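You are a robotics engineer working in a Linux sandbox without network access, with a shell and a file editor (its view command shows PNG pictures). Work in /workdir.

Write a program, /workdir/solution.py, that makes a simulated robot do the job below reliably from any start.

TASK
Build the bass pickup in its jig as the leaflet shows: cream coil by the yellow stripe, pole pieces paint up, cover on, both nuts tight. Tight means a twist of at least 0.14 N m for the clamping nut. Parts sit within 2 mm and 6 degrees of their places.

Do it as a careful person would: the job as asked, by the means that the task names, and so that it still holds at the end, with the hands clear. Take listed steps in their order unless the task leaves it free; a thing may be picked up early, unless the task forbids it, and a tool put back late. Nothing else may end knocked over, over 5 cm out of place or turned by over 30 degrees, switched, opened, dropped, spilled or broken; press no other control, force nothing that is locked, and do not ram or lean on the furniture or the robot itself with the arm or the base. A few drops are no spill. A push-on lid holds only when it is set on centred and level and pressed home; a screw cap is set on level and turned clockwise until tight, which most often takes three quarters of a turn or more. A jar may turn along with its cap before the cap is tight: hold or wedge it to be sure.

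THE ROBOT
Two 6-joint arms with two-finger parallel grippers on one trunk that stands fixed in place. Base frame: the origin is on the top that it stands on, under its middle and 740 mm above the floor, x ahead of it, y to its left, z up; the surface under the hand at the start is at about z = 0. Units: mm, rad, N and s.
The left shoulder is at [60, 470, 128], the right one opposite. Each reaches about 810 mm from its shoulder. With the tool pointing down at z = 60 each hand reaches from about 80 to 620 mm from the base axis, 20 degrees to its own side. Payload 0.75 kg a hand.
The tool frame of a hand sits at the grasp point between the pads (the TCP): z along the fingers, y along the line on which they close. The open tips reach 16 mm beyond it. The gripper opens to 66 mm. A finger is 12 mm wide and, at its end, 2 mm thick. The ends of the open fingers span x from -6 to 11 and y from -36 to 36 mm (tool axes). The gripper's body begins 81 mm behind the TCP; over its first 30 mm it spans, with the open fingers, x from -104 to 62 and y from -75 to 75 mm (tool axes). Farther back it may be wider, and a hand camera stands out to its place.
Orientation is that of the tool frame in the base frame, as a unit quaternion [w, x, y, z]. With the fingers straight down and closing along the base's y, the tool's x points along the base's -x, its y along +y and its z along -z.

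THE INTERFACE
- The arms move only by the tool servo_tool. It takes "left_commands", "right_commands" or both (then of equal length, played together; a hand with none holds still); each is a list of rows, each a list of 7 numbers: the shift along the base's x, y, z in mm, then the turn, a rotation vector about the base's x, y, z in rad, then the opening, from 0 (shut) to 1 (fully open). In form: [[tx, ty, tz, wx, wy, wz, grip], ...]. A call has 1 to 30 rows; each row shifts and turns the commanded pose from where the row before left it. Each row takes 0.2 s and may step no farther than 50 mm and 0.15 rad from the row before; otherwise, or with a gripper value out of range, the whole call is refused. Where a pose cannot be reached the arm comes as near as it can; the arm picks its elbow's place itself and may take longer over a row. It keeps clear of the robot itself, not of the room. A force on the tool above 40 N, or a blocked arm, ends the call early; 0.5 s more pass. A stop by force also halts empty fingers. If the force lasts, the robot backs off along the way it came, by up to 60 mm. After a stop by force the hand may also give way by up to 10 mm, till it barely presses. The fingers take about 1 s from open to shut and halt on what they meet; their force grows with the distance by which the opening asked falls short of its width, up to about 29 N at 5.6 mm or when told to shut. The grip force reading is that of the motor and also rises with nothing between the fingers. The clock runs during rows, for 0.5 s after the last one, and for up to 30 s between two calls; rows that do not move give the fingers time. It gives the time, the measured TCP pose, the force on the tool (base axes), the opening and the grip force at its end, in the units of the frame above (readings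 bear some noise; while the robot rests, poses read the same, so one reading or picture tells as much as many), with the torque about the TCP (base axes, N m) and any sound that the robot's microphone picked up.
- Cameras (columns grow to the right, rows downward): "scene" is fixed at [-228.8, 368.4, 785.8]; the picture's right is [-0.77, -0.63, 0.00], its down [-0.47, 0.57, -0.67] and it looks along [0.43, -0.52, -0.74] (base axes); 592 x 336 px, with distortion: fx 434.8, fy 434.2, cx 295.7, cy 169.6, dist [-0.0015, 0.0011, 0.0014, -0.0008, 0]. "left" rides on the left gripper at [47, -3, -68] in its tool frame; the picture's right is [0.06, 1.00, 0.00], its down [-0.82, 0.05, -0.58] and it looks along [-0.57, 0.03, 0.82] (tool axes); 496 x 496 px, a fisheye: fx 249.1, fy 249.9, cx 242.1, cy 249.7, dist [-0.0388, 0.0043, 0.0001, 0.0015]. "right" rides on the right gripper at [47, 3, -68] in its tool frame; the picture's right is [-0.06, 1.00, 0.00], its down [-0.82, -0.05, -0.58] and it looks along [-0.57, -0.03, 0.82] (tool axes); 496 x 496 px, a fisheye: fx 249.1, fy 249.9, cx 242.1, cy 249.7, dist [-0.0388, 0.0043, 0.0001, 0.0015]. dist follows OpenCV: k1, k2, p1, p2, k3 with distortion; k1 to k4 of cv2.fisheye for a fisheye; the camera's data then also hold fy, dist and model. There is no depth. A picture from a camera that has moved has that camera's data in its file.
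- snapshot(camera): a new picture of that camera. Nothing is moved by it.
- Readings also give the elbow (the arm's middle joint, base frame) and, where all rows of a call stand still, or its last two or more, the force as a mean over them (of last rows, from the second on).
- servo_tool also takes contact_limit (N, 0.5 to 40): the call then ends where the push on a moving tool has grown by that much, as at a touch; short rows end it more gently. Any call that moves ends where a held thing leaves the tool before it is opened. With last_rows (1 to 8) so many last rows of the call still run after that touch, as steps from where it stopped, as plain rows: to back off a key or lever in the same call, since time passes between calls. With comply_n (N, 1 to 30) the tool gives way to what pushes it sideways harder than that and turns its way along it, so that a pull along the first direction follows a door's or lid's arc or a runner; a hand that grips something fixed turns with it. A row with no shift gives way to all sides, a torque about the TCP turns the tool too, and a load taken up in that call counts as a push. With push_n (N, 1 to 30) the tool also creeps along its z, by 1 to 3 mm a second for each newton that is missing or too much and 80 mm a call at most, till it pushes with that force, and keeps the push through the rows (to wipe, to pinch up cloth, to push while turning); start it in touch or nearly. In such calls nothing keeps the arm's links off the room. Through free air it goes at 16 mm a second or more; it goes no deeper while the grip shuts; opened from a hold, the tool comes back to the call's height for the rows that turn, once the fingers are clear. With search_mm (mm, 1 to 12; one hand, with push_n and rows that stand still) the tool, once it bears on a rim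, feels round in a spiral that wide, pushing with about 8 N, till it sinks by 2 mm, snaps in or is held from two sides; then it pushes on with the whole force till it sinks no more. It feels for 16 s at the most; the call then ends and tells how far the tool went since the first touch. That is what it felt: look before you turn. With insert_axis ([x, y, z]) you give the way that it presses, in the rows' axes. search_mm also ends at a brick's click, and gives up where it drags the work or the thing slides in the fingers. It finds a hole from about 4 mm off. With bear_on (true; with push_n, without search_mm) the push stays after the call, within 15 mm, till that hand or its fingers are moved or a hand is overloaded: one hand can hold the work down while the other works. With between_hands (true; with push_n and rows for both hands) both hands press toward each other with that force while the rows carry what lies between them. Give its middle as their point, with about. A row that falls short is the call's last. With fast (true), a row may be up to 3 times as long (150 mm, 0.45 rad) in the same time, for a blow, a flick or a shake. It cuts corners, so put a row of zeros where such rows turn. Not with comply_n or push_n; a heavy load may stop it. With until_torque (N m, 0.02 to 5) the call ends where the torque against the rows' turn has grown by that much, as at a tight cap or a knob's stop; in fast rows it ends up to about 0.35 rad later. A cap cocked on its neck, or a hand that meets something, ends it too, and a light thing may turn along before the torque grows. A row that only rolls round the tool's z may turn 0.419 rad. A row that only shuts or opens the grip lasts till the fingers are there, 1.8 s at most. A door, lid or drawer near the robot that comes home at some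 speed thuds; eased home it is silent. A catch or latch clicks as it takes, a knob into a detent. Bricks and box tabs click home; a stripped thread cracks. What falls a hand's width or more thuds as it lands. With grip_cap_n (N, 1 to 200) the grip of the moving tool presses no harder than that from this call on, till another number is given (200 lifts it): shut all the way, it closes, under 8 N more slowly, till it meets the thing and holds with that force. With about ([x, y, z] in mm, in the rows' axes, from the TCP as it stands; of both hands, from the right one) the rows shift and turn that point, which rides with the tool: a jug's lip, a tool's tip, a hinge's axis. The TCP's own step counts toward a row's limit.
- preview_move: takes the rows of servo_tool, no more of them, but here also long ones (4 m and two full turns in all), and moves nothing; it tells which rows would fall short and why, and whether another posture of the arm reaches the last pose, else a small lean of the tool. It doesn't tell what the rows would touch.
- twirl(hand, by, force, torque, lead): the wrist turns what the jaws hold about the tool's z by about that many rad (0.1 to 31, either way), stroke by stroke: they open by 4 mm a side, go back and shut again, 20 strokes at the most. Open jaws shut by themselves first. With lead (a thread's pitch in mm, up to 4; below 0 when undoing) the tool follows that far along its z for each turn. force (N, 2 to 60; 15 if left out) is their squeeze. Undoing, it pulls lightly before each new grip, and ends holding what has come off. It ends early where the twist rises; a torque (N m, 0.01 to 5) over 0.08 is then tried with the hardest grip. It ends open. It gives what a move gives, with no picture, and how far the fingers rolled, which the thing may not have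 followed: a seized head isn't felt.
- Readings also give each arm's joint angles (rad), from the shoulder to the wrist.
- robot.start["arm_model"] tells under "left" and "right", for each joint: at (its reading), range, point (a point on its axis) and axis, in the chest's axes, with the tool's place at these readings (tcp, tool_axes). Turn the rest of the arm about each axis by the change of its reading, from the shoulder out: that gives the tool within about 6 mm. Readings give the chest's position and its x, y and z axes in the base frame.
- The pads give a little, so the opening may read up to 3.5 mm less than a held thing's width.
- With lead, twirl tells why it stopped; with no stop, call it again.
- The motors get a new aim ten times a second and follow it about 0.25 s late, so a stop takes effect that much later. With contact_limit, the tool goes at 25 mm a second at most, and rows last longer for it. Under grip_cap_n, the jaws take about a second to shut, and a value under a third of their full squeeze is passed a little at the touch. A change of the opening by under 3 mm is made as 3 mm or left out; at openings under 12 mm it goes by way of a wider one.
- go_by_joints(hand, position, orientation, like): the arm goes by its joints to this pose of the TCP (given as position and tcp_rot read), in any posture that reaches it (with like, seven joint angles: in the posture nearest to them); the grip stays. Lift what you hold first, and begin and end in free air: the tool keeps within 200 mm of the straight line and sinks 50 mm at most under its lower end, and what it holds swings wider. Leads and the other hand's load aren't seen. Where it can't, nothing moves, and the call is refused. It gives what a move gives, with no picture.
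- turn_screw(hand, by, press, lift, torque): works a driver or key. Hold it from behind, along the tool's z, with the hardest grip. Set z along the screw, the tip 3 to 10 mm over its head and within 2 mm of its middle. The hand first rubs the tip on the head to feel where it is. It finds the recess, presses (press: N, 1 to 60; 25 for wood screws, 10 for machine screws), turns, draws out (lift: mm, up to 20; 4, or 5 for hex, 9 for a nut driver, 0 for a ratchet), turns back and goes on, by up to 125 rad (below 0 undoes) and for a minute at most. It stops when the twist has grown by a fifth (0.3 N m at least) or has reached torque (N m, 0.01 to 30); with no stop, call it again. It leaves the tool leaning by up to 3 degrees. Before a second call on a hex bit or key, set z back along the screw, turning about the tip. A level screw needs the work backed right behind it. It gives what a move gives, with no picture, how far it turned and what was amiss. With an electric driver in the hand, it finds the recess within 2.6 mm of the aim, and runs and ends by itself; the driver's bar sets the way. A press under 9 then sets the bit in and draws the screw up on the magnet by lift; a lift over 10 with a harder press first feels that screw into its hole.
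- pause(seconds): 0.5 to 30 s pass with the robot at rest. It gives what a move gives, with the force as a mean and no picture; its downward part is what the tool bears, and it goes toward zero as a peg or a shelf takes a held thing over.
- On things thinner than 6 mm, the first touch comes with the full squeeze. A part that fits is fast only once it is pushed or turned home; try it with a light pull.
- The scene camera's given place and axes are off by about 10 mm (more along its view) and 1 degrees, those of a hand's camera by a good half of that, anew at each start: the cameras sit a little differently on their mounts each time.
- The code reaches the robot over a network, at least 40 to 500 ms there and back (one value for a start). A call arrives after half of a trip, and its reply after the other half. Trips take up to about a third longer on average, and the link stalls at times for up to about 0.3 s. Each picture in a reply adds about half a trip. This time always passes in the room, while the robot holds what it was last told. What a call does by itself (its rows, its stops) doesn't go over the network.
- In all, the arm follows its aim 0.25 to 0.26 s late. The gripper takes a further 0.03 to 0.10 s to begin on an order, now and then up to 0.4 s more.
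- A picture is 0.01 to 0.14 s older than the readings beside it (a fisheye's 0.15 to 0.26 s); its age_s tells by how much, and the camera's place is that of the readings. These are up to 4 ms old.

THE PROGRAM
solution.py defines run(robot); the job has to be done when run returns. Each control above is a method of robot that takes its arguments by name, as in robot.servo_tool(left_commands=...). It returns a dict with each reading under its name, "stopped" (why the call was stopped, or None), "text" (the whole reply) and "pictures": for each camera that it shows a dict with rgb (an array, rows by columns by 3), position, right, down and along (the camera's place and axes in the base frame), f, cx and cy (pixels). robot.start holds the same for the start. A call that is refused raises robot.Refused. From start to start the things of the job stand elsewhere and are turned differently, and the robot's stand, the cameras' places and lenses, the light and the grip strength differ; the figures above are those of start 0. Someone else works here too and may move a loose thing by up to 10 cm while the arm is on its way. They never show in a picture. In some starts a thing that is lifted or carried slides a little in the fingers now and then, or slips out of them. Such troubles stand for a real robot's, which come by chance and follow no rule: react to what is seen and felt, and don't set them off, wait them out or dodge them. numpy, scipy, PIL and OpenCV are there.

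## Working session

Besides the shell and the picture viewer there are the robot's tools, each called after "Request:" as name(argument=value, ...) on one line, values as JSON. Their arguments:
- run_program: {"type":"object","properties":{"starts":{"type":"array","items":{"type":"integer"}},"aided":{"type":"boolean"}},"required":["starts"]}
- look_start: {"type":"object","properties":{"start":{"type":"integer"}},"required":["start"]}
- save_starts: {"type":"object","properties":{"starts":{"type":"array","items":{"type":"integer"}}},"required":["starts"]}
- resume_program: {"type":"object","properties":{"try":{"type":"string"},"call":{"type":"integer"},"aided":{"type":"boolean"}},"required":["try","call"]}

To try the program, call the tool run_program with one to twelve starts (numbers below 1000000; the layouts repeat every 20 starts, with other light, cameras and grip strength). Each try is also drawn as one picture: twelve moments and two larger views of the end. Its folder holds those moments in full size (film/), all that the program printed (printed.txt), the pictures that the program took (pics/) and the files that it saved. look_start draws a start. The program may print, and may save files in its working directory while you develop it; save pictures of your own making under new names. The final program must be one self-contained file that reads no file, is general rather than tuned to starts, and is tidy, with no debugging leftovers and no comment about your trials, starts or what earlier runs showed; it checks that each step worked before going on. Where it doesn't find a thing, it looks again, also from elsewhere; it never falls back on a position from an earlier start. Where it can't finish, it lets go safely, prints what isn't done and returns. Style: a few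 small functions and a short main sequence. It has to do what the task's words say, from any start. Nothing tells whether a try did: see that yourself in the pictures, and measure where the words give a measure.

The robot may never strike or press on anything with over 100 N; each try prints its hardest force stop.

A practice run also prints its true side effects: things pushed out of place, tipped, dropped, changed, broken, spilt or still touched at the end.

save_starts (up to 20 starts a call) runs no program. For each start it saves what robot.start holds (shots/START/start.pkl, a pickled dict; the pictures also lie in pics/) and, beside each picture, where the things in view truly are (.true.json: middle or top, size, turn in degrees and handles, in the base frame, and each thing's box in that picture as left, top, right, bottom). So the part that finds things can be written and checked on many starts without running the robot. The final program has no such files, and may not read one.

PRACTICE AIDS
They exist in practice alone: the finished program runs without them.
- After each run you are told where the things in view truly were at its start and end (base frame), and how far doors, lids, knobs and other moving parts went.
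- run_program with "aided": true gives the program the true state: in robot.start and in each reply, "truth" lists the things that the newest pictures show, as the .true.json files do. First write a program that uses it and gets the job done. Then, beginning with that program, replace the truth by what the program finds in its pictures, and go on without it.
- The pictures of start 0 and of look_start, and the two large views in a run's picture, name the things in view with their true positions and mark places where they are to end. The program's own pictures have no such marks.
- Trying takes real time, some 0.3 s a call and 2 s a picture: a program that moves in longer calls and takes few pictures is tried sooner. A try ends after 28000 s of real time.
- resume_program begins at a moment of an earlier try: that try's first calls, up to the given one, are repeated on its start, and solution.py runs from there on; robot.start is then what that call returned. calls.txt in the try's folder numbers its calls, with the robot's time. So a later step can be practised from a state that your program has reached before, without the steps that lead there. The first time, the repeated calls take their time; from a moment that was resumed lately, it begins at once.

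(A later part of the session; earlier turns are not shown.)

```bash
cd /workdir && sed -n 471,960p solution.py
```

```text
def robot_bodies(arms):
    """The camera mast and the arms' feet, as (shape, pose)."""
    foot, tube, base = Shape(), Shape(), Shape()
    foot.drums, tube.drums = [(50, 0, 44), (40, 44, 90)], [(26, 0, 600)]
    base.drums = [(104, 0, 22), (68, 0, 190)]
    base.boxes = [np.array([[-190, -50, 0], [0, 50, 60]]), np.array([[-80, -98, 0], [80, 98, 80]])]
    return [(foot, np.eye(4)), (tube, shift(z=70) @ turn(Y, -16))] + [(base, shift(*arm.points[0, :2])) for arm in arms]


# -------------------------------------------------------------------- vision


def camera_pose(picture):
    return axes_pose([picture["right"], picture["down"], picture["along"]], picture["position"])


class View:
    """A hand camera's picture, with the posture in which it was taken."""

    def __init__(self, arm, picture):
        self.arm, self.q, self.width = arm, arm.q, arm.width
        self.focal, self.centre = np.array([picture["f"], picture["fy"]]), np.array([picture["cx"], picture["cy"]])
        self.lens = np.r_[picture["dist"][::-1], 1]
        self.image = cv2.GaussianBlur(picture["rgb"].astype(np.float32), (0, 0), 0.7)
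        self.rim = cv2.circle(np.zeros(self.image.shape[:2], np.uint8), self.centre.astype(int).tolist(), 265, 1, -1) > 0
        self.update()

    def update(self):
        """Place the camera by the arm's present calibration and mask out the fingers."""
        self.tool = self.arm.true_pose(self.q)
        self.camera = self.tool @ self.arm.mount()
        pieces = [piece for side in BOTH for slices in [finger_slices(self.width, side, 13)]
                  for piece in np.concatenate([slices[1:], slices[:-1]], 1)]
        fingers = self.silhouette(pieces, inv(self.arm.mount()))
        self.usable = self.rim & (cv2.dilate(fingers.astype(np.uint8), np.ones((5, 5), np.uint8)) == 0)

    def project(self, points):
        across = np.hypot(points[..., 0], points[..., 1]) + 1e-9
        angle = np.arctan2(across, points[..., 2])
        return points[..., :2] * (angle * np.polyval(self.lens, angle ** 2) / across)[..., None] * self.focal + self.centre

    def ground(self, pixels, z):
        """Where the pixels' rays meet the level z."""
        flat = (pixels - self.centre) / self.focal
        bent = angle = np.linalg.norm(flat, axis=-1) + 1e-9
        for _ in range(6):
            angle = bent / np.polyval(self.lens, angle ** 2)
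        rays = np.c_[flat * (np.sin(angle) / bent)[:, None], np.cos(angle)] @ self.camera[:3, :3].T
        return self.camera[:3, 3] + rays * ((z - self.camera[2, 3]) / np.minimum(rays[:, 2], -1e-3))[:, None]

    def sample(self, pixels, image=None):
        pixels = np.asarray(pixels, np.float32).reshape(len(pixels), -1, 2)
        image = self.image if image is None else image.astype(np.float32)
        return cv2.remap(image, pixels[..., 0], pixels[..., 1], cv2.INTER_LINEAR)

    def silhouette(self, solids, T):
        mask = np.zeros(self.rim.shape, np.uint8)
        for corners in solids:
            cv2.fillConvexPoly(mask, cv2.convexHull(np.int32(self.project(apply(T, corners)) * 8)), 1, shift=3)
        return mask > 0

    def tints(self):
        """Log red and blue over green, and log brightness, each against the mat's."""
        light = np.log(self.image + 8)
        tints = np.dstack([light[..., 0] - light[..., 1], light[..., 2] - light[..., 1], light.mean(2)])
        green = self.usable & (tints[..., 0] < -0.08) & (tints[..., 1] < -0.1)
        return np.moveaxis(tints - np.median(tints[green if green.any() else self.rim], 0), 2, 0)

    def match(self, shape, T, reach, others):
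        """For each visible edge point, the nearest strong edge across it within reach (pixels)."""
        eye = inv(T)[:3, 3]
        points, tangents = shape.edges(eye)
        pixels = self.project(apply(T, points))
        shown = ~shape.hides(eye, points) & (self.sample(pixels, self.usable)[:, 0] > 0.99)
        for other, place in others:
            shown &= ~other.hides(inv(place)[:3, 3], apply(inv(place) @ T, points), 0.7)
        if shown.sum() < 10:
            return None
        points, pixels = points[shown], pixels[shown]
        along = unit(self.project(apply(T, points + 0.1 * tangents[shown])) - pixels)
        across, steps = along[:, ::-1] * [-1, 1], np.arange(-reach - 1, reach + 1.1, 0.5)
        line = pixels[:, None] + steps[:, None] * across[:, None]
        profile = sum(self.sample(line + offset * along[:, None]) for offset in (-0.8, 0, 0.8)) / 3
        slope = np.linalg.norm(profile[:, 2:] - profile[:, :-2], axis=-1)
        before, middle, after, steps = slope[:, :-2], slope[:, 1:-1], slope[:, 2:], steps[2:-2]
        merit = ((middle >= after) & (middle > before)) * np.minimum(middle, 25) * np.exp(-(steps / reach) ** 2)
        best = np.arange(len(points)), merit.argmax(1)
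        bend = np.minimum(before[best] - 2 * middle[best] + after[best], -1e-6)
        offset = steps[best[1]] + 0.5 * np.clip(0.5 * (before[best] - after[best]) / bend, -1, 1)
        return points, pixels + offset[:, None] * across, across, np.clip((middle[best] - 2) / 8, 0, 1) * (merit[best] > 0)

    def misses(self, T, points, pixels, across, strength):
        """How far matched edge points miss their edges, how that changes with the pose, and how sure each match is."""
        seen = apply(T, points)
        error = ((self.project(seen) - pixels) * across).sum(1)
        slope = ((self.project(seen[:, None] + 1e-3 * T[:3, :3].T) - pixels[:, None]) * across[:, None]).sum(2)
        slope = (slope - error[:, None]) / 1e-3
        return error, np.c_[slope, np.cross(points, slope)], strength

    def fit(self, shape, start, play, reaches=(8, 5, 3, 2, 2), others=(), partners=()):
        """Fit a shape's pose in the camera frame to the edges in this picture and in those of the partner views.

        play is how far (mm, rad; in the shape's frame) it may be from start. others hide it."""
        T, prior = start, np.diag(1 / np.square(play))
        frames = {view: inv(view.camera) @ self.camera for view in (self, *partners)}
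        for reach in reaches:
            matches = {view: view.match(shape, frame @ T, reach, [(other, frame @ place) for other, place in others])
                       for view, frame in frames.items()}
            if matches[self] is None:
                return Fit(start, np.float64(0), 0, np.diag(np.square(play)))
            for power in (1, 1, 2):
                error, J, strength = map(np.concatenate, zip(*(view.misses(frames[view] @ T, *found)
                                                               for view, found in matches.items() if found)))
                weight = strength / (1 + (4 * error / reach) ** 2) ** power
                H = J.T @ (J * weight[:, None]) + prior
                T = T @ motion(-np.linalg.solve(H, J.T @ (weight * error) + prior @ between(np.eye(4), inv(start) @ T)))
        good = (strength > 0.2) & (np.abs(error) < 0.8)
        return Fit(T, good.mean(), good.sum(), np.linalg.inv(H))


Fit = collections.namedtuple("Fit", "pose score count spread")


# ------------------------------------------------- finding things, calibrating

KINDS = {"cream": "coil", "black": "coil", "red": "pole", "blue": "pole"}
ROUND = ("pole", "nut")
REST_HEIGHT = {"jig": 0, "rack": 0, "plate": 14, "coil": 0, ON_EDGE: 0, "cover": 0}
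# How far a pose may be off, in mm and rad along and about its own axes.
FREE = [15, 15, 15, 0.1, 0.1, 0.2]
ON_TABLE, ASKEW = [8, 8, 0.8, 0.005, 0.005, 0.2], [8, 8, 4, 0.08, 0.12, 0.2]
STANDING, LYING = [4, 4, 0.6, 0.004, 0.004, 0.001], [0.4, 4, 4, 0.2, 0.005, 0.001]
TUMBLED, NUDGED = [4, 4, 4, 0.3, 0.3, 0.001], [1, 1, 1, 0.01, 0.01, 0.01]
ERROR_SIZES = np.r_[np.radians([1, 0.7, 0.7, 2, 2, 1.5, 0.15]), 7, 7, 7, np.radians([0.7] * 3)]

Sight = collections.namedtuple("Sight", "view name fit")


class Thing:
    def __init__(self, kind, place, name=None):
        self.kind, self.pose, self.name = kind, place, name or KINDS.get(kind, kind)
        self.shape, self.done = SHAPES[self.name], False

    @property
    def middle(self):
        return apply(self.pose, self.shape.size * Z / 2)

    @property
    def top(self):
        return apply(self.pose, self.shape.corners)[:, 2].max()

    @property
    def bottom(self):
        return apply(self.pose, self.shape.corners)[:, 2].min()

    @property
    def upright(self):
        return self.pose[2, 2] > 0.7 and self.name != ON_EDGE

    def covers(self, point, margin):
        """Whether a point lies over or under the thing."""
        return self.shape.distance(apply(inv(self.pose), [[*point[:2], self.pose[2, 3] + 1]]))[0] < margin

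    def same(self, other):
        return other.kind == self.kind and self.covers(other.middle, 3)


def blobs(mask, least):
    """The pixels (column, row) of each connected patch."""
    count, labels, stats, _ = cv2.connectedComponentsWithStats(mask.astype(np.uint8))
    return [np.argwhere(labels == label)[:, ::-1] for label in range(1, count) if stats[label, 4] >= least]


def colour_masks(view):
    red, blue, light = view.tints()
    grey = (red > 0.14) & (red < 0.4) & (blue > -0.06)
    brass = np.uint8((blue < np.clip(0.55 * light, -0.55, -0.22)) & (red > 0.15))
    brass = cv2.morphologyEx(cv2.medianBlur(brass, 3), cv2.MORPH_CLOSE, np.ones((5, 5), np.uint8)) > 0
    masks = {"any": np.hypot(red, blue) > 0.17, "teal": (blue > 0.1) & (blue < 0.35) & (red < -0.05),
             "red": (red > 0.58) & (blue > -0.15), "blue": (blue > 0.34) & (red < 0.15), "nut": brass,
             "bare": (np.hypot(red, blue) > 0.12) | (light < -0.3), "copper": (red > 0.55) & (blue < -0.05) & (blue > -0.5),
             "rack": (red > 0.35) & (red < 0.52) & (blue > -0.25) & (blue < 0) & (light > -0.1),
             "plate": (red > 0.14) & ((blue < -0.25) | (light > 0.6)), "cover": grey & (light > 0),
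             "cream": grey & (light > 0) & ((blue < 0.14) | (light > 0.75)), "black": grey & (light < 0)}
    return {name: mask & view.usable for name, mask in masks.items()}


def sight_fingers(view):
    """Where the fingers are in the camera frame, which shows how the camera is mounted."""
    shape, usable, view.usable = finger_edges(view.width), view.usable, view.rim
    grey = view.image.mean(2)
    strength = cv2.GaussianBlur(np.minimum(np.hypot(*np.gradient(grey)), 10) * (cv2.erode(grey, np.ones((5, 5))) < 70), (0, 0), 1.5)
    start = inv(view.arm.nominal_mount)
    offsets = np.array(list(itertools.product(np.arange(-16, 16.1, 1.6), repeat=3)))
    merit = view.sample(view.project(apply(start, shape.points[::2]) + offsets[:, None]), strength).sum(1)
    fits = [view.fit(shape, shift(*offset) @ start, [8, 8, 8, 0.015, 0.015, 0.015]) for offset in offsets[np.argsort(-merit)[:30]]]
    view.usable = usable
    return Sight(view, "fingers", max(fits, key=lambda fit: fit.count))


def sight_flat(view, name, mask, play):
    """Fits of a flat-lying shape to those patches of the mask that have about its size."""
    shape, z, sights = SHAPES[name], REST_HEIGHT[name], []
    size = shape.size
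    for pixels in blobs(mask, 120):
        middle, sides, angle = cv2.minAreaRect(np.float32(view.ground(pixels, z + size[2] * 0.6)[:, :2]))
        if not (0.75 < max(sides) / size[1] < 1.3 and -10 < min(sides) - size[0] < 10 + size[2]):
            continue
        start = inv(view.camera) @ shift(*middle, z) @ turn(Z, angle + 90 * (sides[0] > sides[1]))
        fit = max((view.fit(shape, start @ turn(Z, spin) @ shift(x, y), play, (10, 6, 4, 2, 2))
                   for spin in ((0, 180) if name == "jig" else (0,)) for x, y in ((0, 0), (5, 0), (-5, 0), (0, 8), (0, -8))),
                  key=lambda fit: fit.count)
        if fit.score > 0.72 and fit.count > 0.55 * len(shape.points):
            sights.append(Sight(view, name, fit))
    return sights


def calibrate(arms, jig, sights):
    """Fit both arms' errors and the jig's place to all sights. The jig stays put, and all else lies level."""
    weights = []
    for _, name, fit in sights:
        noise = {"fingers": [0.02] * 3 + [1e-4] * 3, "jig": [0.3] * 3 + [1e-3] * 3}.get(name, [99, 99, 0.4, 1e-3, 1e-3, 9])
        weights.append(np.linalg.cholesky(np.linalg.inv(fit.spread + np.diag(np.square(noise)))).T)

    def misses(x):
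        errors, result = dict(zip(arms, x[3:].reshape(-1, 13) * ERROR_SIZES)), [x[3:]]
        cameras = {view: view.arm.true_pose(view.q, errors[view.arm]) @ view.arm.mount(errors[view.arm])
                   for view in {sight.view for sight in sights}}
        for (view, name, fit), weight in zip(sights, weights):
            seen = (view.arm.mount(errors[view.arm]) if name == "fingers" else cameras[view]) @ fit.pose
            known = (np.eye(4) if name == "fingers" else shift(*x[:2]) @ turn(Z, x[2]) if name == "jig"
                     else levelled(seen, REST_HEIGHT[name]))
            result.append(weight @ between(np.eye(4), inv(seen) @ known))
        return np.concatenate(result)

    start = np.concatenate([jig.pose[:2, 3], [heading(jig.pose[:3, 0])]] + [arm.errors / ERROR_SIZES for arm in arms])
    x = least_squares(misses, start, loss="soft_l1", f_scale=2, ftol=1e-4, max_nfev=25).x
    jig.pose = shift(*x[:2]) @ turn(Z, x[2])
    for arm, errors in zip(arms, x[3:].reshape(-1, 13)):
        arm.errors = errors * ERROR_SIZES
    return misses(x)


COUNTS = {"red": 4, "blue": 4, "nut": 2}
PITS = {"rack": RACK_FLOOR, "coil": 0}
COLOURED = {"pole": (SHAPES["pole"].solids()[1:], 15 * Z), "nut": (SHAPES["nut"].solids(), 18 * Z)}


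def lying(name, angle, rise=0):
    """A pole or a nut on its side, with its middle over the origin and its top end toward the angle, raised by so many degrees."""
    radius, _, length = SHAPES[name].drums[-1]
    return shift(z=min(radius, 10.8) - rise / 12) @ turn(Z, angle) @ turn(Y, 90 - rise) @ shift(z=-length / 2)


def rolled_level(place):
    """A round thing's pose, rolled about its axis till its y is level and its x points down."""
    return place @ turn(Z, heading(-place[2, :2]))


def level(things, point):
    """The height of the surface under a point."""
    return max([0] + [thing.pose[2, 3] + high[2] for thing in things for low, high in thing.shape.boxes
                      if (np.abs(apply(inv(thing.pose), point) - (low + high) / 2) < (high - low) / 2)[:2].all()])


def attitudes(name, flat):
    """The ways in which a pole or a nut can rest, each with the height of the surface there and how odd it is."""
    ways = [np.eye(4), shift(z=SHAPES[name].size[2]) @ turn(X, 180)]
    ways += [lying(name, angle, rise) for angle in range(0, 360, 20) for rise in {"pole": [0], "nut": [0, 15.5]}[name]]
    levels = {0} | {round(thing.pose[2, 3] + high[2]) for thing in flat for _, high in thing.shape.boxes}
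    pits = {(round(thing.pose[2, 3] + PITS[thing.name]), round(thing.top)) for thing in flat
            if thing.name in PITS and thing.done and name == "pole"}
    return ([(shift(z=z) @ way, z, 0.12 * (z > 0) + 0.05 * (way[2, 2] < -0.9)) for z in levels for way in ways]
            + [(shift(z=floor), rim, 0) for floor, rim in pits])


def play_of(name, place):
    if name in ROUND:
        return STANDING if abs(place[2, 2]) > 0.9 else LYING
    return ON_TABLE if place[2, 2] > 0.9995 else np.multiply(ASKEW, [1, 1, 1, 1, 0.02 if name == ON_EDGE else 1, 1])


def overlap(view, masks, kind, place):
    """How well a pole or a nut at this place agrees with a view's colours; None if it is out of sight.

    A pole that stands on its head hides its paint, so it is told by its whole outline and its unpainted foot."""
    name, T = KINDS.get(kind, kind), inv(view.camera) @ place
    on_head = name == "pole" and place[2, 2] < -0.95
    outlines = [view.project(apply(T, corners)) for corners in (SHAPES[name].solids() if on_head else COLOURED[name][0])]
    low, high = np.int32(np.vstack(outlines).min(0)) - 4, np.int32(np.vstack(outlines).max(0)) + 6
    window = np.s_[low[1]:high[1], low[0]:high[0]]
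    if low.min() < 0 or high.max() > len(view.rim) or (high - low).max() < 16:
        return None
    mask, usable = masks["bare" if on_head else kind][window], view.usable[window]
    drawn = np.zeros(usable.shape, np.uint8)
    for outline in outlines:
        cv2.fillConvexPoly(drawn, cv2.convexHull(np.int32((outline - low) * 8)), 1, shift=3)
    if usable[drawn > 0].mean() < 0.8:
        return None
    if on_head:
        foot = 1 - view.sample(view.project(apply(T, 2.5 * circle(4))), masks["red"] | masks["blue"]).mean()
    else:
        foot = 0.75 + 0.25 * view.sample(view.project(apply(T, np.linspace(2 * Z, 7 * Z, 4))), masks["bare"]).mean()
    return (mask & (drawn > 0)).sum() / (mask | (drawn > 0) & usable).sum() * foot


def tumble(place, pivot, merit):
    """The pose near this one with the greatest merit. Found by random descent."""
    random, best = np.random.default_rng(0), (merit(place), place)
    for size in np.geomspace(1, 0.15, 200):
        place = best[1] @ pivot @ motion(size * random.normal(size=6) * [3, 3, 3, 0.4, 0.4, 0]) @ inv(pivot)
        best = max(best, (merit(place), place), key=lambda choice: choice[0])
    return best[1]


def agreement(views, masks, kind, place):
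    """How well a pole or a nut at this place agrees with the colours in the views that show it best."""
    scores = [overlap(view, masks[view], kind, place) for view in views]
    scores = sorted((score for score in scores if score is not None), reverse=True)
    count = max(2, round(0.6 * len(scores)))
    return sum(scores[:count]) / count


def explain(view, pixel, views, masks, kind, flat):
    """The place of a pole or a nut that best explains a patch of colour at this pixel, with a score."""
    name, merit = KINDS.get(kind, kind), functools.partial(agreement, views, masks, kind)
    shape, centre, rests = SHAPES[name], COLOURED[name][1], attitudes(name, flat)
    middles = {z: view.ground(pixel, z)[0] for z in {apply(rest, centre)[2].round() for rest, _, _ in rests}}
    levels = {z: level(flat, middle) for z, middle in middles.items()}
    places = [(shift(*(middles[z] - apply(rest, centre))[:2]) @ rest, odd) for rest, surface, odd in rests
              for z in [apply(rest, centre)[2].round()] if abs(levels[z] - surface) < 1.5]
    ranked = sorted(((merit(place) - odd, place, odd) for place, odd in places), key=lambda choice: -choice[0])
    starts = [(place, play_of(name, place), odd) for score, place, odd in ranked[:5] if score > 0.33]
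    close = [other for other in views if other is not view and np.linalg.norm(other.camera[:3, 3] - view.ground(pixel, 12)) < 250]
    close, choices = close[:3] * (len(views) <= 4), []
    for place, _, _ in starts[:2] if len(close) > 1 else ():
        gaps = [thing.shape.distance(apply(inv(thing.pose) @ place, shape.corners)).min() for thing in flat]
        propped = abs(place[2, 2]) < 0.9 and min(gaps) < 1
        if propped or ranked[0][0] < 0.75:
            starts.append((tumble(place, shift(*centre), merit), TUMBLED, 0.05 if propped else 0.13))
    for place, play, odd in starts:
        place = view.camera @ view.fit(shape, inv(view.camera) @ place, play, (5, 3, 3, 2), partners=close).pose
        sharp = np.mean([seer.fit(shape, inv(seer.camera) @ place, NUDGED, (3, 2)).score for seer in [view] + close])
        if apply(place, shape.corners)[:, 2].min() > -4 and (sharp > 0.42 or odd == 0):
            choices.append((merit(place) + 0.3 * sharp - odd, rolled_level(place)))
    return max(choices, key=lambda choice: choice[0], default=(0, None))


def spot_small(views, masks, kind, ground, flat, known):
    """The poles of one colour, or the nuts, whose places agree with all views and are not known yet."""
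    name, found = KINDS.get(kind, kind), [(np.inf, place) for place in known]
    width, centre = SHAPES[name].size[0], COLOURED[name][1]
    for view in views:
        taken = view.silhouette([apply(place, corners) for place in known for corners in COLOURED[name][0]], inv(view.camera))
        masks[view][kind] &= cv2.dilate(np.uint8(taken), np.ones((5, 5), np.uint8)) == 0
    patches = [(view, pixels) for view in views for pixels in blobs(masks[view][kind], 12 if name == "pole" else 60)]
    for view, pixels in sorted(patches, key=lambda patch: -len(patch[1])) * (len(known) < COUNTS[kind]):
        pixel = pixels.mean(0)[None]
        spot = view.ground(pixel, 12)[0]
        area = len(pixels) * np.sum((spot - view.camera[:3, 3]) ** 2) / view.focal.prod()
        settled = [apply(place, centre) for score, place in found if score > 0.85]
        if (area < {"pole": 400, "nut": 1500}[name] and ground.room(spot[None])[0] > 2
                and all(np.linalg.norm(view.ground(pixel, other[2])[0] - other) > width / 2 + 4 for other in settled)):
            score, place = explain(view, pixel, views, masks, kind, flat)
            rivals = [score > 0.63 and np.linalg.norm(apply(place - other, centre)) < 0.9 * width for _, other in found]
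            if score > max([0.63] + [other for (other, _), rival in zip(found, rivals) if rival]):
                found = [choice for choice, rival in zip(found, rivals) if not rival] + [(score, place)]
    return [Thing(kind, place) for _, place in sorted(found, key=lambda choice: -choice[0])[len(known):COUNTS[kind]]]


def cover_paint(views, paints, name, ground, known):
    """Poses of a flat thing, the best first, at which it fills a patch of its paint in all views. Found by random descent."""
    low, high = SHAPES[name].boxes[0]
    half, random = (high - low) / 2, np.random.default_rng(0)
    grid = np.array(list(itertools.product((-1, 0, 1), np.linspace(-1, 1, 7), [0])))
    rim = grid[np.abs(grid).max(1) == 1]
    probes = np.vstack([grid * (half - 3), rim * half + 6 * np.trunc(rim)])
    weights = np.r_[np.ones(len(grid)) / len(grid), -np.ones(len(rim)) / len(rim)]
    solids = [apply(thing.pose, corners) for thing in known for corners in thing.shape.solids()[thing.name == "jig":]]
    maps = {view: cv2.GaussianBlur(paints[view] * (2 - 0.7 * view.silhouette(solids, inv(view.camera))) - view.usable, (0, 0), 1.5)
            for view in views}
    seeds = np.vstack([view.ground(np.argwhere(paints[view][::3, ::3])[:, ::-1] * 3, 15) for view in views])
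    seeds = seeds[(ground.room(seeds) > 0) & (np.hypot(seeds[:, 0] - 250, 0.7 * seeds[:, 1]) < 360)]
    cells = np.unique(np.round(seeds / 15), axis=0, return_index=True)[1]
    if len(cells) == 0:
        return []
    states = np.c_[seeds[random.choice(cells, 120)], random.uniform(0, 180, 120), np.zeros((120, 2))]
    for step in range(24):
        spread = np.array([20, 20, 8, 40, 5, 8]) * 0.88 ** step
        tries = states[:, None] + spread * random.normal(size=(len(states), 24, 6)) * (np.arange(24) > 0)[:, None]
        tries = np.clip(tries.reshape(-1, 6), [-999, -999, half[2], -999, -30, -45], [999, 999, 60, 999, 30, 45])
        turns = Rotation.from_euler("ZXY", tries[:, 3:], degrees=True).as_matrix()
        points = tries[:, None, :3] + probes @ turns.transpose(0, 2, 1)
        scores = np.mean([view.sample(view.project(apply(inv(view.camera), points)), maps[view]) for view in views], 0) @ weights
        scores -= 0.001 * np.abs(tries[:, 4:]).sum(1)
        best = scores.reshape(-1, 24).argmax(1) + 24 * np.arange(len(states))
        best = best[np.argsort(-scores[best])][:max(len(best) * 4 // 5, 30)]
        states = tries[best]
    fresh = [all(np.linalg.norm(state[:2] - other[:2]) > 6 for other in states[:index]) for index, state in enumerate(states)]
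    return [pose(turns[index], tries[index, :3]) for index in best[fresh][:4]]


def fit_views(views, name, middle, others):
    """Fit a shape, from a rough pose of its middle, to the four views that show it best. Gives their agreement and the pose."""
    def shown(view):
        points = apply(inv(view.camera) @ middle, shape.points)
        return view.sample(view.project(points), view.usable).mean() ** 2 / np.linalg.norm(points.mean(0))

    def fit(view, place, *options, partners=()):
        to_camera = inv(view.camera)
        return view.fit(shape, to_camera @ place, *options, [(other.shape, to_camera @ other.pose) for other in others], partners)

    def settle(start, play):
        if name == ON_EDGE:
            start = start @ turn(Y, np.degrees(np.arctan2(start[2, 0], start[2, 2])))
        place = views[0].camera @ fit(views[0], start, play, (9, 6, 4, 3), partners=views[1:]).pose
        fits = [fit(view, place, NUDGED, (4, 2, 2)) for view in views]
        return np.mean(sorted(fit.score * (fit.count > 25) for fit in fits)[-3:]) * (place[2, 2] > 0.7), place

    shape, height = SHAPES[name], REST_HEIGHT[name]
    views, foot = sorted(views, key=shown, reverse=True)[:4], middle @ shift(z=-shape.size[2] / 2)
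    flat, place = settle(levelled(foot, height), [8, 8, 0.05, 0.001, 0.001, 0.2])
    play = play_of(name, turn(X, 10))
    best = max((settle(start, play) for start in (foot, levelled(foot, foot[2, 3]))), key=lambda choice: choice[0])
    nudges = [nudge for way in BOTH for nudge in (shift(y=10 * way), shift(y=19 * way), shift(z=7 * way), turn(Y, 15 * way))]
    for nudge in nudges * 2:
        if 0.3 < best[0] < 0.9 and flat < 0.8:
            best = max(best, settle(best[1] @ nudge, play), key=lambda choice: choice[0])
    if apply(best[1], shape.corners)[:, 2].max() < shape.size[2] + 2.5:
        best = best[0], levelled(best[1], 0)
    return max(best, (flat + 0.12, levelled(place, height)), key=lambda choice: choice[0])


def rough_poses(views, masks, kind, ground, known, before):
    """Where the middle of a flat thing may be: by its outline on the bare mat, as it was last seen, and by its paint."""
    name, middles = KINDS.get(kind, kind), []
    sights = [sight for view in views for sight in sight_flat(view, name, masks[view]["any"], [8, 8, 2, 0.02, 0.02, 0.2])]
    for view, _, fit in sorted(sights, key=lambda sight: np.linalg.norm(sight.fit.pose[:3, 3]) / sight.fit.score ** 4):
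        middle = view.camera @ fit.pose @ shift(z=SHAPES[name].size[2] / 2)
        if all(np.linalg.norm(middle - other) > 15 for other in middles):
            middles.append(middle)
            yield middle
    yield from (thing.pose @ shift(z=thing.shape.size[2] / 2) for thing in before if thing.kind == kind)
    yield from cover_paint(views, {view: masks[view][kind] | masks[view]["copper"] & (name == "coil") for view in views}, name, ground, known)


def painted(views, masks, paint, thing):
    """The share of the views in which the middle of a thing's top has this colour."""
    face = apply(thing.pose, [(0, y, thing.shape.size[2]) for y in (-19, 0, 19)])
    shares = [[view.sample(view.project(apply(inv(view.camera), face)), mask).mean() for mask in (masks[view][paint], view.usable)]
              for view in views]
    coloured, usable = np.sum(shares, 0)
    return coloured / (usable + 0.1)


def spot_flat(views, masks, kind, ground, known, before):
    """The rack, the baseplate, a coil or the cover, however it lies: a list of one, or of none."""
    name, best, found = KINDS.get(kind, kind), 0.66, []
    for form, paint in [(name, kind)] + [(ON_EDGE, "copper")] * (name == "coil"):
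        for middle in rough_poses(views, masks, kind, ground, known, before):
            score, place = fit_views(views, form, middle, known)
            thing = Thing(kind, place, form)
            inside = any(other.shape.distance(apply(inv(other.pose), [thing.middle]))[0] < -1 for other in known)
            if score > best and painted(views, masks, paint, thing) > 0.2 and not inside:
                best, found = score, [thing]
            if best > 0.85:
                break
        if found:
            break
    return found


class Ground:
    """A map of what stands ahead of the robot and is too big to be a part: the leaflet and the mat's rim."""

    CELL, CORNER, SIZE = 4.0, np.array([180, -700]), (150, 350)

    def __init__(self):
        self.cells = np.c_[np.argwhere(np.ones(self.SIZE)) * self.CELL + self.CORNER, np.zeros(np.prod(self.SIZE))]
        self.open, self.distance = self.cells[:, 0] < 200, np.full(self.SIZE, 999.0)

    def add(self, views, masks, things):
        for view in views:
            seen = apply(inv(view.camera), self.cells)
            bare = cv2.morphologyEx(np.uint8(view.usable & ~masks[view]["any"] & (view.tints()[2] > -0.8)),
                                    cv2.MORPH_OPEN, np.ones((7, 7), np.uint8))
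            shown = view.sample(view.project(seen).reshape(*self.SIZE, 2), bare).ravel() > 0.9
            self.open |= shown & (np.linalg.norm(seen, axis=1) < 600)
        for thing in things:
```

```bash
cd /workdir && sed -n 961,1420p solution.py
```

```text
            self.open |= thing.shape.distance(apply(inv(thing.pose), self.cells + thing.pose[2, 3] * Z)) < 14
        taken = cv2.morphologyEx(np.uint8(~self.open).reshape(self.SIZE), cv2.MORPH_OPEN,
                                 cv2.getStructuringElement(cv2.MORPH_ELLIPSE, (15, 15)))
        labels = cv2.connectedComponents(taken)[1]
        taken &= np.isin(labels, labels[-1])
        self.distance = self.CELL * (cv2.distanceTransform(1 - taken, cv2.DIST_L2, 5) - cv2.distanceTransform(taken, cv2.DIST_L2, 5))

    def room(self, points):
        """How far points lie from those things, which lean back as the leaflet does."""
        feet = points[:, :2] - 0.45 * points[:, 2:] * [1, 0]
        index = np.int32(np.round((feet - self.CORNER) / self.CELL))
        inside = np.clip(index, 0, np.subtract(self.SIZE, 1))
        return self.distance[inside[:, 0], inside[:, 1]] + self.CELL * np.maximum(-index[:, 0], 0)


# ------------------------------------------------------- the bench as a whole

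SURVEY = [(200, 380, 190, 0), (160, 230, 190, -100), (170, 230, 190, 170), (190, 230, 190, 0), (190, 60, 190, 0)]
FAR_SURVEY = [(330, 130, 170, 20), (350, 300, 170, -20)]
HUBS = [(200, 220), (100, 220), (0, 220), (240, 300)]  # roomy places for rolling the wrist
JIG_VIEWS = [(30, 110, 0, 0), (60, 110, -90, 0), (20, 110, -45, 15), (20, 110, 80, -15), (30, 120, 20, -20)]


class Bench:
    """Both arms and what is known of the things on the table."""

    def __init__(self, robot):
        self.robot, self.arms = robot, [Arm(robot, hand) for hand in ("left", "right")]
        self.bodies, self.ground, self.things, self.jig = robot_bodies(self.arms), Ground(), [], None
        self.working, self.goal = self.arms[0], self.arms[0].tool  # the arm in use, and where it was last sent
        self.mishaps = []  # the goals with which this step has gone wrong
        self.verdicts = {}  # what the robot has said of postures near the arms' feet
        self.studs = {}  # for the y in the jig of each stud with a loose nut: the arm that put it on, and where that arm found it

    def look(self, arm):
        return View(arm, self.robot.snapshot(camera=arm.hand)["pictures"][arm.hand])

    def margins(self, T, width, things=()):
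        """The gripper's distance at T from the table and each obstacle, in units of the least that feels safe."""
        points = gripper_points(width)
        safe, points = 2 + 0.1 * (16 - points[:, 2]), apply(T, points)
        near = [(thing.shape, thing.pose) for thing in things if np.linalg.norm(thing.pose[:3, 3] - T[:3, 3]) < 300]
        gaps = [points[:, 2], self.ground.room(points)] + [shape.distance(apply(inv(place), points))
                                                           for shape, place in self.bodies + near]
        return (np.array(gaps) / safe).min(1)

    def lowest(self, arm, T):
        """The height of the lowest point of the gripper and its load."""
        load = [] if arm.held is None else [apply(arm.load, arm.held.shape.corners)]
        return apply(T, np.vstack([gripper_points(arm.opening)] + load))[:, 2].min()

    def above(self, arm, T, extra=0):
        """T, raised till the gripper and its load pass over everything on the table."""
        floor = max([STUD_TOP] + [thing.top for thing in self.things if thing is not arm.held]) + 14 + extra
        return shift(z=max(floor - self.lowest(arm, T), 0)) @ T

    def over(self, arm, q, extra=0):
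        """The posture straight above q that clears everything; at the end of the arm's reach, the one swung up from the shoulder."""
        T = self.above(arm, arm.true_pose(q), extra)
        raised = arm.solve(T, q)
        return arm.swung(q, T[2, 3] + 5) if raised is None else raised

    def open_to(self, arm, q):
        """Whether the robot lets the arm come down into a posture from above."""
        if q is None or q[2] < FOLDED:
            return q is not None
        key = arm.hand, *q.round(2)
        if key not in self.verdicts:
            high = self.over(arm, q, 25)
            self.verdicts[key] = not any(arm.barred([*np.linspace(arm.q, high, 8, endpoint=False), *np.linspace(high, q, 5)])[-5:])
        return self.verdicts[key]

    def rise(self, arm):
        goal = self.over(arm, arm.q)
        arm.go(arm.line(arm.q, goal) or [goal], rest=4)

    def routes(self, arm, goal):
        """Ways to the goal posture as lists of postures: up, across and down, the low and direct ones first."""
        for extra in (0, 25, 60):
            over = [self.over(arm, q, extra) for q in (arm.q, goal)]
            yield [*over, goal]
            for x, y in HUBS:
                hub = arm.posture(shift(x, arm.side * y, max(arm.true_pose(q)[2, 3] for q in over)) @ DOWN)
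                if hub is not None:
                    yield [over[0], *(np.where(arm.clockwise, q, hub) for q in over), over[1], goal]

    def travel(self, arm, T):
        """Take the tool, and what it holds, to T by a way that keeps clear of everything."""
        self.goal, goal, best = T, arm.posture(T), (0.3, None)
        for route in self.routes(arm, goal) if goal is not None else ():
            legs = [arm.line(a, b) for a, b in zip([arm.q] + route, route)]
            if any(leg is None for leg in legs):
                continue
            across = [arm.true_pose(q) for leg in legs[1:-1] for q in leg][:-1]
            room = min([min(self.margins(P, arm.opening)[1:].min(), 4 - (self.above(arm, P) - P)[2, 3] / 2) for P in across], default=4)
            if room > best[0] and any(arm.barred([q for leg in legs for q in leg])):
                room = 0.31
            best = max(best, (room, legs), key=lambda option: option[0])
            if room > 2:
                break
        if best[1] is None:
            raise Trouble("no clear way leads to a pose")
        for leg in best[1]:
            if np.abs(leg[-1] - arm.q).max() > 0.012:
                arm.go(leg, rest=1)

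    def park(self, arm):
        self.travel(arm, shift(230, arm.side * 400, 220) @ DOWN)

    def use(self, arm):
        """Make this arm ready for work, and get the other one out of its way."""
        self.working, other = arm, self.arms[1 - self.arms.index(arm)]
        if other.side * other.tool[1, 3] < 380 or other.tool[2, 3] < 190:
            self.park(other)
        arm.anchor()

    def nearest(self, point):
        return min(self.arms, key=lambda arm: np.linalg.norm(point - arm.points[0]))

    def safe(self, arm, T):
        return self.margins(T, arm.opening, self.things).min() > 1.5 and arm.posture(T) is not None

    def views(self, arm, poses):
        """Pictures from as many of the tool poses as can be reached safely."""
        self.use(arm)
        views = []
        for T in poses:
            if self.safe(arm, T):
                self.travel(arm, T)
                arm.send([], rest=3)
                views.append(self.look(arm))
        return views

    def survey(self, arm, stations, twist=0):
        return self.views(arm, [shift(x, arm.side * y, z) @ turn(Z, arm.side * angle + twist) @ DOWN for x, y, z, angle in stations])

    def take_stock(self, views, middle=np.zeros(3), radius=np.inf):
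        """Replace what is known of the loose things round a point with what these views show."""
        def away(thing):
            return np.linalg.norm((thing.middle - middle)[:2])

        masks, before = {view: colour_masks(view) for view in views}, self.things
        self.things = [thing for thing in before if thing.done or away(thing) > radius]
        for kind in ("rack", "plate", "cover", "cream", "black"):
            if not any(thing.kind == kind for thing in self.things):
                self.things += spot_flat(views, masks, kind, self.ground, self.things, before)
        flat = [thing for thing in self.things if thing.name not in ROUND]
        for thing in flat:
            thing.done |= thing.name == "rack"
        self.ground.add(views, masks, flat)
        for kind in COUNTS:
            known = [thing.pose for thing in self.things if thing.kind == kind]
            self.things += [thing for thing in spot_small(views, masks, kind, self.ground, flat, known) if away(thing) < radius + 80]

    def inspect(self, point, radius):
        """Look at a place from all sides, as close by as is safe, and take stock there."""
        arm = self.nearest(point)
        arm.opening, poses = FULL_OPENING, []
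        for angle in (-80, 0, 80, 160):
            options = []
            for share in (0, 0.2, 0.4, 0.6):
                x, y = point[:2] + share * ([230, arm.side * 230] - point[:2])
                away = [x, y] - arm.points[0, :2]
                options.append(shift(x, y, 75 + 0.4 * radius + 60 * share) @ turn(Z, heading(away)) @ shift(-10)
                               @ turn(Y, -np.clip((np.linalg.norm(away) - 480) / 4, 0, 30)) @ turn(Z, angle) @ DOWN)
            poses += [T for T in options if self.safe(arm, T)][:1]
        if poses:
            self.take_stock(self.views(arm, poses), point, radius)

    def search(self, twist):
        """Look over the whole table again."""
        self.take_stock([view for arm in self.arms for view in self.survey(arm, SURVEY + FAR_SURVEY, twist)])

    def explore(self):
        """Find the jig, calibrate both arms on it and take stock of the parts."""
        for arm in self.arms:
            arm.anchor()
            arm.move(shift(230, *arm.tool[1:3, 3]) @ DOWN)
        views, sights = [], []
        for arm in self.arms:
            own = self.survey(arm, SURVEY)
            sights.append(max((sight_fingers(view) for view in own[-3:]), key=lambda sight: sight.fit.count))
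            arm.errors[7:] = between(np.eye(4), inv(arm.nominal_mount @ sights[-1].fit.pose))
            for twist in (None, 40, -40):
                own += [] if twist is None else self.survey(arm, SURVEY, twist)
                seen = self.sight_jig(own)
                if seen:
                    break
            else:
                raise Trouble("the jig is nowhere to be seen")
            best = max(seen, key=lambda sight: sight.fit.count)
            self.jig = Thing("jig", levelled(best.view.camera @ best.fit.pose, 0))
            x, y = self.jig.pose[:2, 3]
            close = self.views(arm, [shift(x, y + arm.side * side, z) @ turn(Z, arm.side * angle) @ turn(Y, -lean) @ DOWN
                                     for side, z, angle, lean in JIG_VIEWS])
            sights += seen + self.sight_jig(close)
            views += own + close
        calibrate(self.arms, self.jig, sights)
        for view in views:
            view.update()
        self.ground.add(views, {view: colour_masks(view) for view in views}, [self.jig])
        views += [view for arm in self.arms[::-1] for view in self.survey(arm, FAR_SURVEY)]
        for view in views:
            mask = colour_masks(view)["any"]
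            sights += [Sight(view, name, view.fit(SHAPES[name], sight.fit.pose, FREE, (2,))) for name in ("rack", "plate", "cover")
                       for sight in sight_flat(view, name, mask, [8, 8, 3, 0.02, 0.02, 0.2]) if sight.fit.score > 0.82]
        calibrate(self.arms, self.jig, sights)
        for view in views:
            view.update()
        self.jig.done, self.things = True, [self.jig]
        self.take_stock(views)
        for plate in [thing for thing in self.things if thing.name == "plate"]:
            self.things.append(Thing("stand", levelled(plate.pose, 0)))
            self.things[-1].done = True

    @staticmethod
    def sight_jig(views):
        for view in views:
            view.update()
        return [sight for view in views for sight in sight_flat(view, "jig", colour_masks(view)["teal"], FREE)]


# ------------------------------------------------------------- choosing grips

SPARE = (15, 12, 7)  # by how much the fingers open wider than a thing, as there is room
LET_GO, PAD_MIDDLE = 7, 3
DETOUR = 20  # the cost of setting a part down and taking it anew
# How high over a flat thing's underside the fingertips go, each with a cost.
TIP_HEIGHTS = {"plate": {-4: 0, -2: 15}, "cover": {7: 0, 13: 8}, "coil": {3: 0, 7: 8}, ON_EDGE: {10: 0}}
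LEANS = (0, 15, -15, 22, -22, 30, -30)
BY_PINS = 40  # the cost of taking the baseplate by a pair of its pins, as is needed where it lies on the mat
# For each angle between the tool and a round thing's axis: the height of the grip and how far the tips go past it.
ROUND_GRIPS = {"pole": {0: (17, 3.5), 10: (17, 3), 20: (17, 2.5), 30: (17, 2), 40: (10, 0.3), 70: (10, 2), 90: (11, 3), 110: (11, 2), 135: (11, 0.3)},
               "nut": {0: (25, 5), 15: (25, 4), 45: (25, 4), 70: (25, 5), 90: (25, 6), 110: (24, 5), 135: (22, 4)}}

Move = collections.namedtuple("Move", "cost arm grip source target")
NO_MOVE = Move(np.inf, None, None, None, None)


def fingertips(depth=0):
    """The tool pointing down, the middle of its fingertips so far below the origin."""
    return DOWN @ shift(-PAD_MIDDLE, 0, depth - 16)


def grips(name, angles):
    """Tool poses in a thing's frame at these angles to its axis, each with a cost for leaning and for being off centre."""
    if name not in ROUND:
        holds = [(cost + abs(along) / 2, along, height, lean) for height, cost in TIP_HEIGHTS[name].items()
                 for lean in LEANS for along in (0, 20, -20)]
        holds += [(BY_PINS, PIN_Y if lean < 0 else -PIN_Y, PLATE_TOP, lean) for lean in LEANS if name == "plate"]
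        return [(cost + (lean / 10) ** 2, shift(0, along, height + abs(lean) / 12) @ turn(X, lean) @ turn(Z, 90) @ fingertips())
                for cost, along, height, lean in holds]
    across = [((angle / 10) ** 2 if angle < 35 else 2 * (angle in (70, 110)), shift(z=height) @ turn(Y, -angle) @ turn(Z, flip) @ fingertips(depth))
              for angle, (height, depth) in ROUND_GRIPS[name].items() if angles[0] <= angle <= angles[1] for flip in (0, 180)[:1 + (angle > 0)]]
    end_to_end = [(8 + abs(lean) / 5, shift(z=SHAPES[name].size[2] / 2) @ turn(Z, lean) @ turn(Y, -90) @ turn(Z, flip) @ fingertips(2))
                  for flip in (90, 270) for lean in (0, 20, -20)]
    return across + end_to_end * (angles[1] >= 90)


def by_pins(thing, grip):
    return thing.name == "plate" and abs(apply(grip, [PAD_MIDDLE, 0, 16])[1]) > PIN_Y - 10


def span(thing, grip):
    """A thing's width between the fingers."""
    if by_pins(thing, grip):
        return 2 * (COIL_X + PIN_RADIUS)
    return np.ptp(apply(inv(grip), thing.shape.corners)[:, 1])


def opening_for(thing, grip, spare=SPARE[-1]):
    return min(span(thing, grip) + spare, FULL_OPENING)


def spun(thing, place, angles):
    """A thing's pose turned about the vertical through its middle."""
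    middle = apply(place, thing.shape.size * Z / 2)
    return [shift(*middle) @ turn(Z, angle) @ shift(*-middle) @ place for angle in angles]


def alike(thing, place):
    """The poses that can't be told from this one."""
    angles = (0, 180) if thing.name not in ROUND else range(0, 360, 15) if abs(place[2, 2]) > 0.7 else (0,)
    return [place @ turn(Z, angle) for angle in angles]


def easiest(bench, arm, thing, places, grip):
    """Of these places of a thing, the one at which the grip is least awkward, with its cost."""
    others, best = [other for other in bench.things if other is not thing], (np.inf, None)
    reaches = [np.linalg.norm(apply(place @ grip, -200 * Z)[:2] - arm.points[0, :2]) for place in places]
    for place, reach in zip(places, reaches):
        far = (max(reach - 490, 0) / 20) ** 2 + (max(230 - reach, 0) / 20) ** 2
        if reach > 600 or far > best[0]:
            continue
        margins = bench.margins(place @ grip, opening_for(thing, grip), others)
        cost = far + np.sum(np.maximum(3 - margins[1:], 0) ** 2) + (1 + (place @ grip)[0, 0]) / 10
        cost += 10 * sum(np.linalg.norm(between(place @ grip, T) / [15, 15, 200, 0.4, 0.4, 0.6]) < 1 for T in bench.mishaps)
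        q = arm.posture(place @ grip) if margins[0] > -0.2 and margins[1:].min() > 0.4 and cost < best[0] else None
        if q is not None:
            cost += np.sum(np.square([max(0.6 - q[4], 0) * 6, max(abs(q[5]) - 2.5, 0) * 3, q[5] / 4]))
            if cost < best[0] and bench.open_to(arm, q):
                best = cost, place
    return best


def best_move(bench, thing, sources, targets, angles):
    """The least awkward way to take a thing at one of the sources and put it at one of the targets."""
    best = NO_MOVE
    for cost, grip in sorted(grips(thing.name, angles), key=lambda option: option[0]):
        for arm in bench.arms if cost < best.cost else ():
            taking, source = easiest(bench, arm, thing, sources, grip)
            if cost + taking < best.cost:
                putting, target = easiest(bench, arm, thing, targets, grip)
                best = min(best, Move(cost + taking + putting, arm, grip, source, target), key=lambda move: move.cost)
    return best


def free_spots(bench, thing, near):
    """Places on the table with room for a thing, those closest to near first."""
    spots = np.array([(x, y, 5.0) for x in range(130, 420, 40) for y in range(-320, 321, 40)])
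    obstacles = bench.bodies + [(other.shape, other.pose) for other in bench.things if other is not thing]
    room = np.min([bench.ground.room(spots) - 20] + [shape.distance(apply(inv(place), spots)) for shape, place in obstacles], 0)
    spots = spots[room > thing.shape.size.max() / 2 + 25]
    return [shift(x, y) for x, y, _ in sorted(spots, key=lambda spot: np.linalg.norm(spot - near))]


def next_move(bench, thing, seat):
    """A part's move into its seat, or else to a free spot and an attitude from which it gets there more easily."""
    sources, seats = alike(thing, shift(z=max(-thing.bottom, 0)) @ thing.pose), alike(thing, seat)
    seating = (0, 0 if thing.name == "nut" else 30)
    spots = free_spots(bench, thing, (seat[:3, 3] + thing.middle) / 2)[:24]
    if thing.name == ON_EDGE:
        tipping = [T for spot in spots[:6] for T in spun(thing, spot @ shift(z=4.3) @ turn(Y, 46), range(0, 360, 30))]
        return best_move(bench, thing, sources, tipping, seating)
    best = best_move(bench, thing, sources, seats, seating) if thing.upright else NO_MOVE
    righting = (0, 30) if thing.upright or thing.name not in ROUND else (35, 50)
    to_stand, to_lie = (best_move(bench, thing, sources, sources, angles).cost / 2 for angles in (righting, (60, 135)))
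    for spot in spots:
        if DETOUR + min(to_stand, to_lie) >= best.cost:
            break
        standing = spun(thing, spot, range(0, 360, 15))
        onward = DETOUR + best_move(bench, thing, standing, seats, seating).cost
        if onward + to_stand < best.cost:
            first = best_move(bench, thing, sources, standing, righting)
            best = min(best, first._replace(cost=first.cost + onward), key=lambda move: move.cost)
        if onward + to_lie + DETOUR < best.cost and thing.name in ROUND and not thing.upright:
            second = best_move(bench, thing, spun(thing, spot @ lying(thing.name, 0), range(0, 360, 30)), standing, righting)
            first = best_move(bench, thing, sources, [second.source], (60, 135)) if second.arm else second
            best = min(best, first._replace(cost=first.cost + second.cost + onward + DETOUR), key=lambda move: move.cost)
    return best


# -------------------------------------------------------- taking and putting

# How far a thing's pose may be off (mm, rad; in its own frame) in the fingers, and once built in.
IN_HAND = {"flat": [0.3, 4, 4, 0.1, 0.003, 0.004], "pole": [3, 0.03, 0.05, 0.002, 0.004, 0.001], "nut": [3, 0.03, 1.5, 0.002, 0.02, 0.001]}
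DIP, SUNK, BLOCKED = 4.0, -2.5, -0.7  # how far a part is led past its entry; the heights read when it is in, and when on the rim
HEAD = 21.7  # the width of a nut's head in the fingers
THREAD_TOP, TURNING_HEIGHT = 38.0, 69.5  # where a nut's foot meets the thread; where the fingertips just clear the cover
SNUG, TIGHT = 0.15, 0.22  # twists (N m): the one asked for, and that one with the wrist's own friction on top
NIP, LOOSE = 1.0, 25  # a hard stroke, and a turn that leaves a nut well short of the cover (rad)
SEATED = [[0.7, 0.7, 3, 0.03, 0.03, 0.02], [0.5, 0.5, 3, 0.004, 0.004, 0.001]]
JIG_PLAY, BUILT_IN, SETTLED = [5, 5, 0.7, 0.004, 0.004, 0.03], [1, 1, 0.1, 0.002, 0.002, 0.02], [2, 2, 1, 0.004, 0.004, 0.02]


def refit(bench, view, thing, start, play, reaches=(8, 5, 3, 2, 2)):
    """Fit a thing near start, in the base frame, minding what else stands in the view."""
    to_camera, held = inv(view.camera), view.arm.held
    if held is not None:
        held.pose = view.tool @ view.arm.load
    others = [(other.shape, to_camera @ other.pose) for other in bench.things
              if not thing.same(other) and np.linalg.norm(other.middle - thing.middle) < 130]
    fit = view.fit(thing.shape, to_camera @ start, play, reaches, others)
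    return fit._replace(pose=view.camera @ fit.pose)


def track(bench, arm, thing):
    """Make sure that a loose thing still is where it was, and correct its pose."""
    view = bench.look(arm)
    masks = colour_masks(view)

    def filled(fit):
        return (overlap(view, masks, thing.kind, fit.pose) or 0) if thing.name in ROUND else fit.count / len(thing.shape.points)

    starts = [shift(x, y) @ thing.pose for x, y in ((0, 0), (4, 0), (-4, 0), (0, 4), (0, -4))]
    fits = [refit(bench, view, thing, start, play_of(thing.name, start)) for start in starts]
    fit = max(fits, key=lambda fit: fit.score + filled(fit))
    if fit.score + filled(fit) < (1.2 if thing.upright and thing.name != "pole" else 1):
        raise Trouble(f"the {thing.name} is no longer where it was")
    thing.pose = fit.pose


def poised(thing, grip, opening):
    """The tool pose just over a thing from which the open fingers slide down along its sides to the grip."""
    T = thing.pose @ grip
    tips = min(apply(T, finger_slices(opening, side, 2)[0])[:, 2].min() for side in BOTH)
    up = Z - T[2, 1] * T[:3, 1]
    return shift(*up * (thing.top + 4 - tips) / up[2]) @ T


def reach_down(arm, thing, grip):
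    """Bring the open fingers round a thing; round the baseplate's pins, till their tips bear on the plate. Gives the miss (mm)."""
    if not by_pins(thing, grip):
        return arm.settle(thing.pose @ grip, within=0.5, tries=4)
    line_up(arm, thing.pose @ grip)
    return dip(arm, thing.pose @ grip, 0)


def take(bench, thing, plan):
    """Grip a loose thing as planned."""
    arm, thing.pose = plan.arm, plan.source
    bench.use(arm)
    others = [other for other in bench.things if other is not thing]
    arm.opening = max((opening_for(thing, plan.grip, spare) for spare in SPARE),
                      key=lambda opening: min(bench.margins(thing.pose @ plan.grip, opening, others)[1:].min(), 1.5))
    bench.travel(arm, bench.above(arm, thing.pose @ plan.grip))
    arm.send([], rest=2)
    track(bench, arm, thing)
    arm.settle(poised(thing, plan.grip, arm.opening), within=1, tries=3)
    track(bench, arm, thing)
    if reach_down(arm, thing, plan.grip) > 2.5:
        raise Trouble(f"the fingers did not get down round the {thing.name}")
    arm.set_jaws(0)
    if abs(arm.width + 1.3 - span(thing, plan.grip)) > 2:
        raise Trouble(f"the fingers missed the {thing.name}")
    arm.held, arm.load = thing, squared(inv(arm.tool) @ thing.pose, inv(plan.grip))
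    arm.taken, arm.source = arm.load, thing.pose


def squared(load, planned):
    """A pose in the tool frame, centred and lined up as the pads do it."""
    step = between(planned, load) * [1, 0, 1, 0, 1, 0]
    return shift(*step[:3]) @ pose(motion(step)[:3, :3] @ planned[:3, :3], planned[:3, 3])


def holding(arm):
    return arm.held is not None and arm.width > span(arm.held, inv(arm.taken)) - 4.5


def measure_load(view):
    """Measure how the thing lies in the fingers, where it may have slid. Gives whether that is clear enough to go on."""
    arm, usable = view.arm, view.usable
    thing = arm.held
    if not holding(arm):
        raise Trouble(f"the {thing.name} slipped out of the fingers")
    view.usable = view.rim if thing.name == "pole" else usable
    slides, tilts = (0,) if thing.name == "pole" else (0, 4, 8), (0,) if thing.name in ROUND else (0, -5, 5)
    starts = [inv(arm.mount()) @ arm.taken @ shift(z=-slide) @ turn(X, tilt) for slide in slides for tilt in tilts]
    fit = max((view.fit(thing.shape, start, IN_HAND.get(thing.name, IN_HAND["flat"])) for start in starts), key=lambda fit: fit.score)
    view.usable, clear = usable, fit.score > {"pole": 0.3, "nut": 0.55}.get(thing.name, 0.4)
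    arm.load = arm.mount() @ fit.pose if clear else arm.taken
    return clear or thing.name == "pole"


def look_with_load(bench, arm):
    view = bench.look(arm)
    if not measure_load(view):
        raise Trouble(f"the {arm.held.name} has shifted in the fingers")
    return view
```

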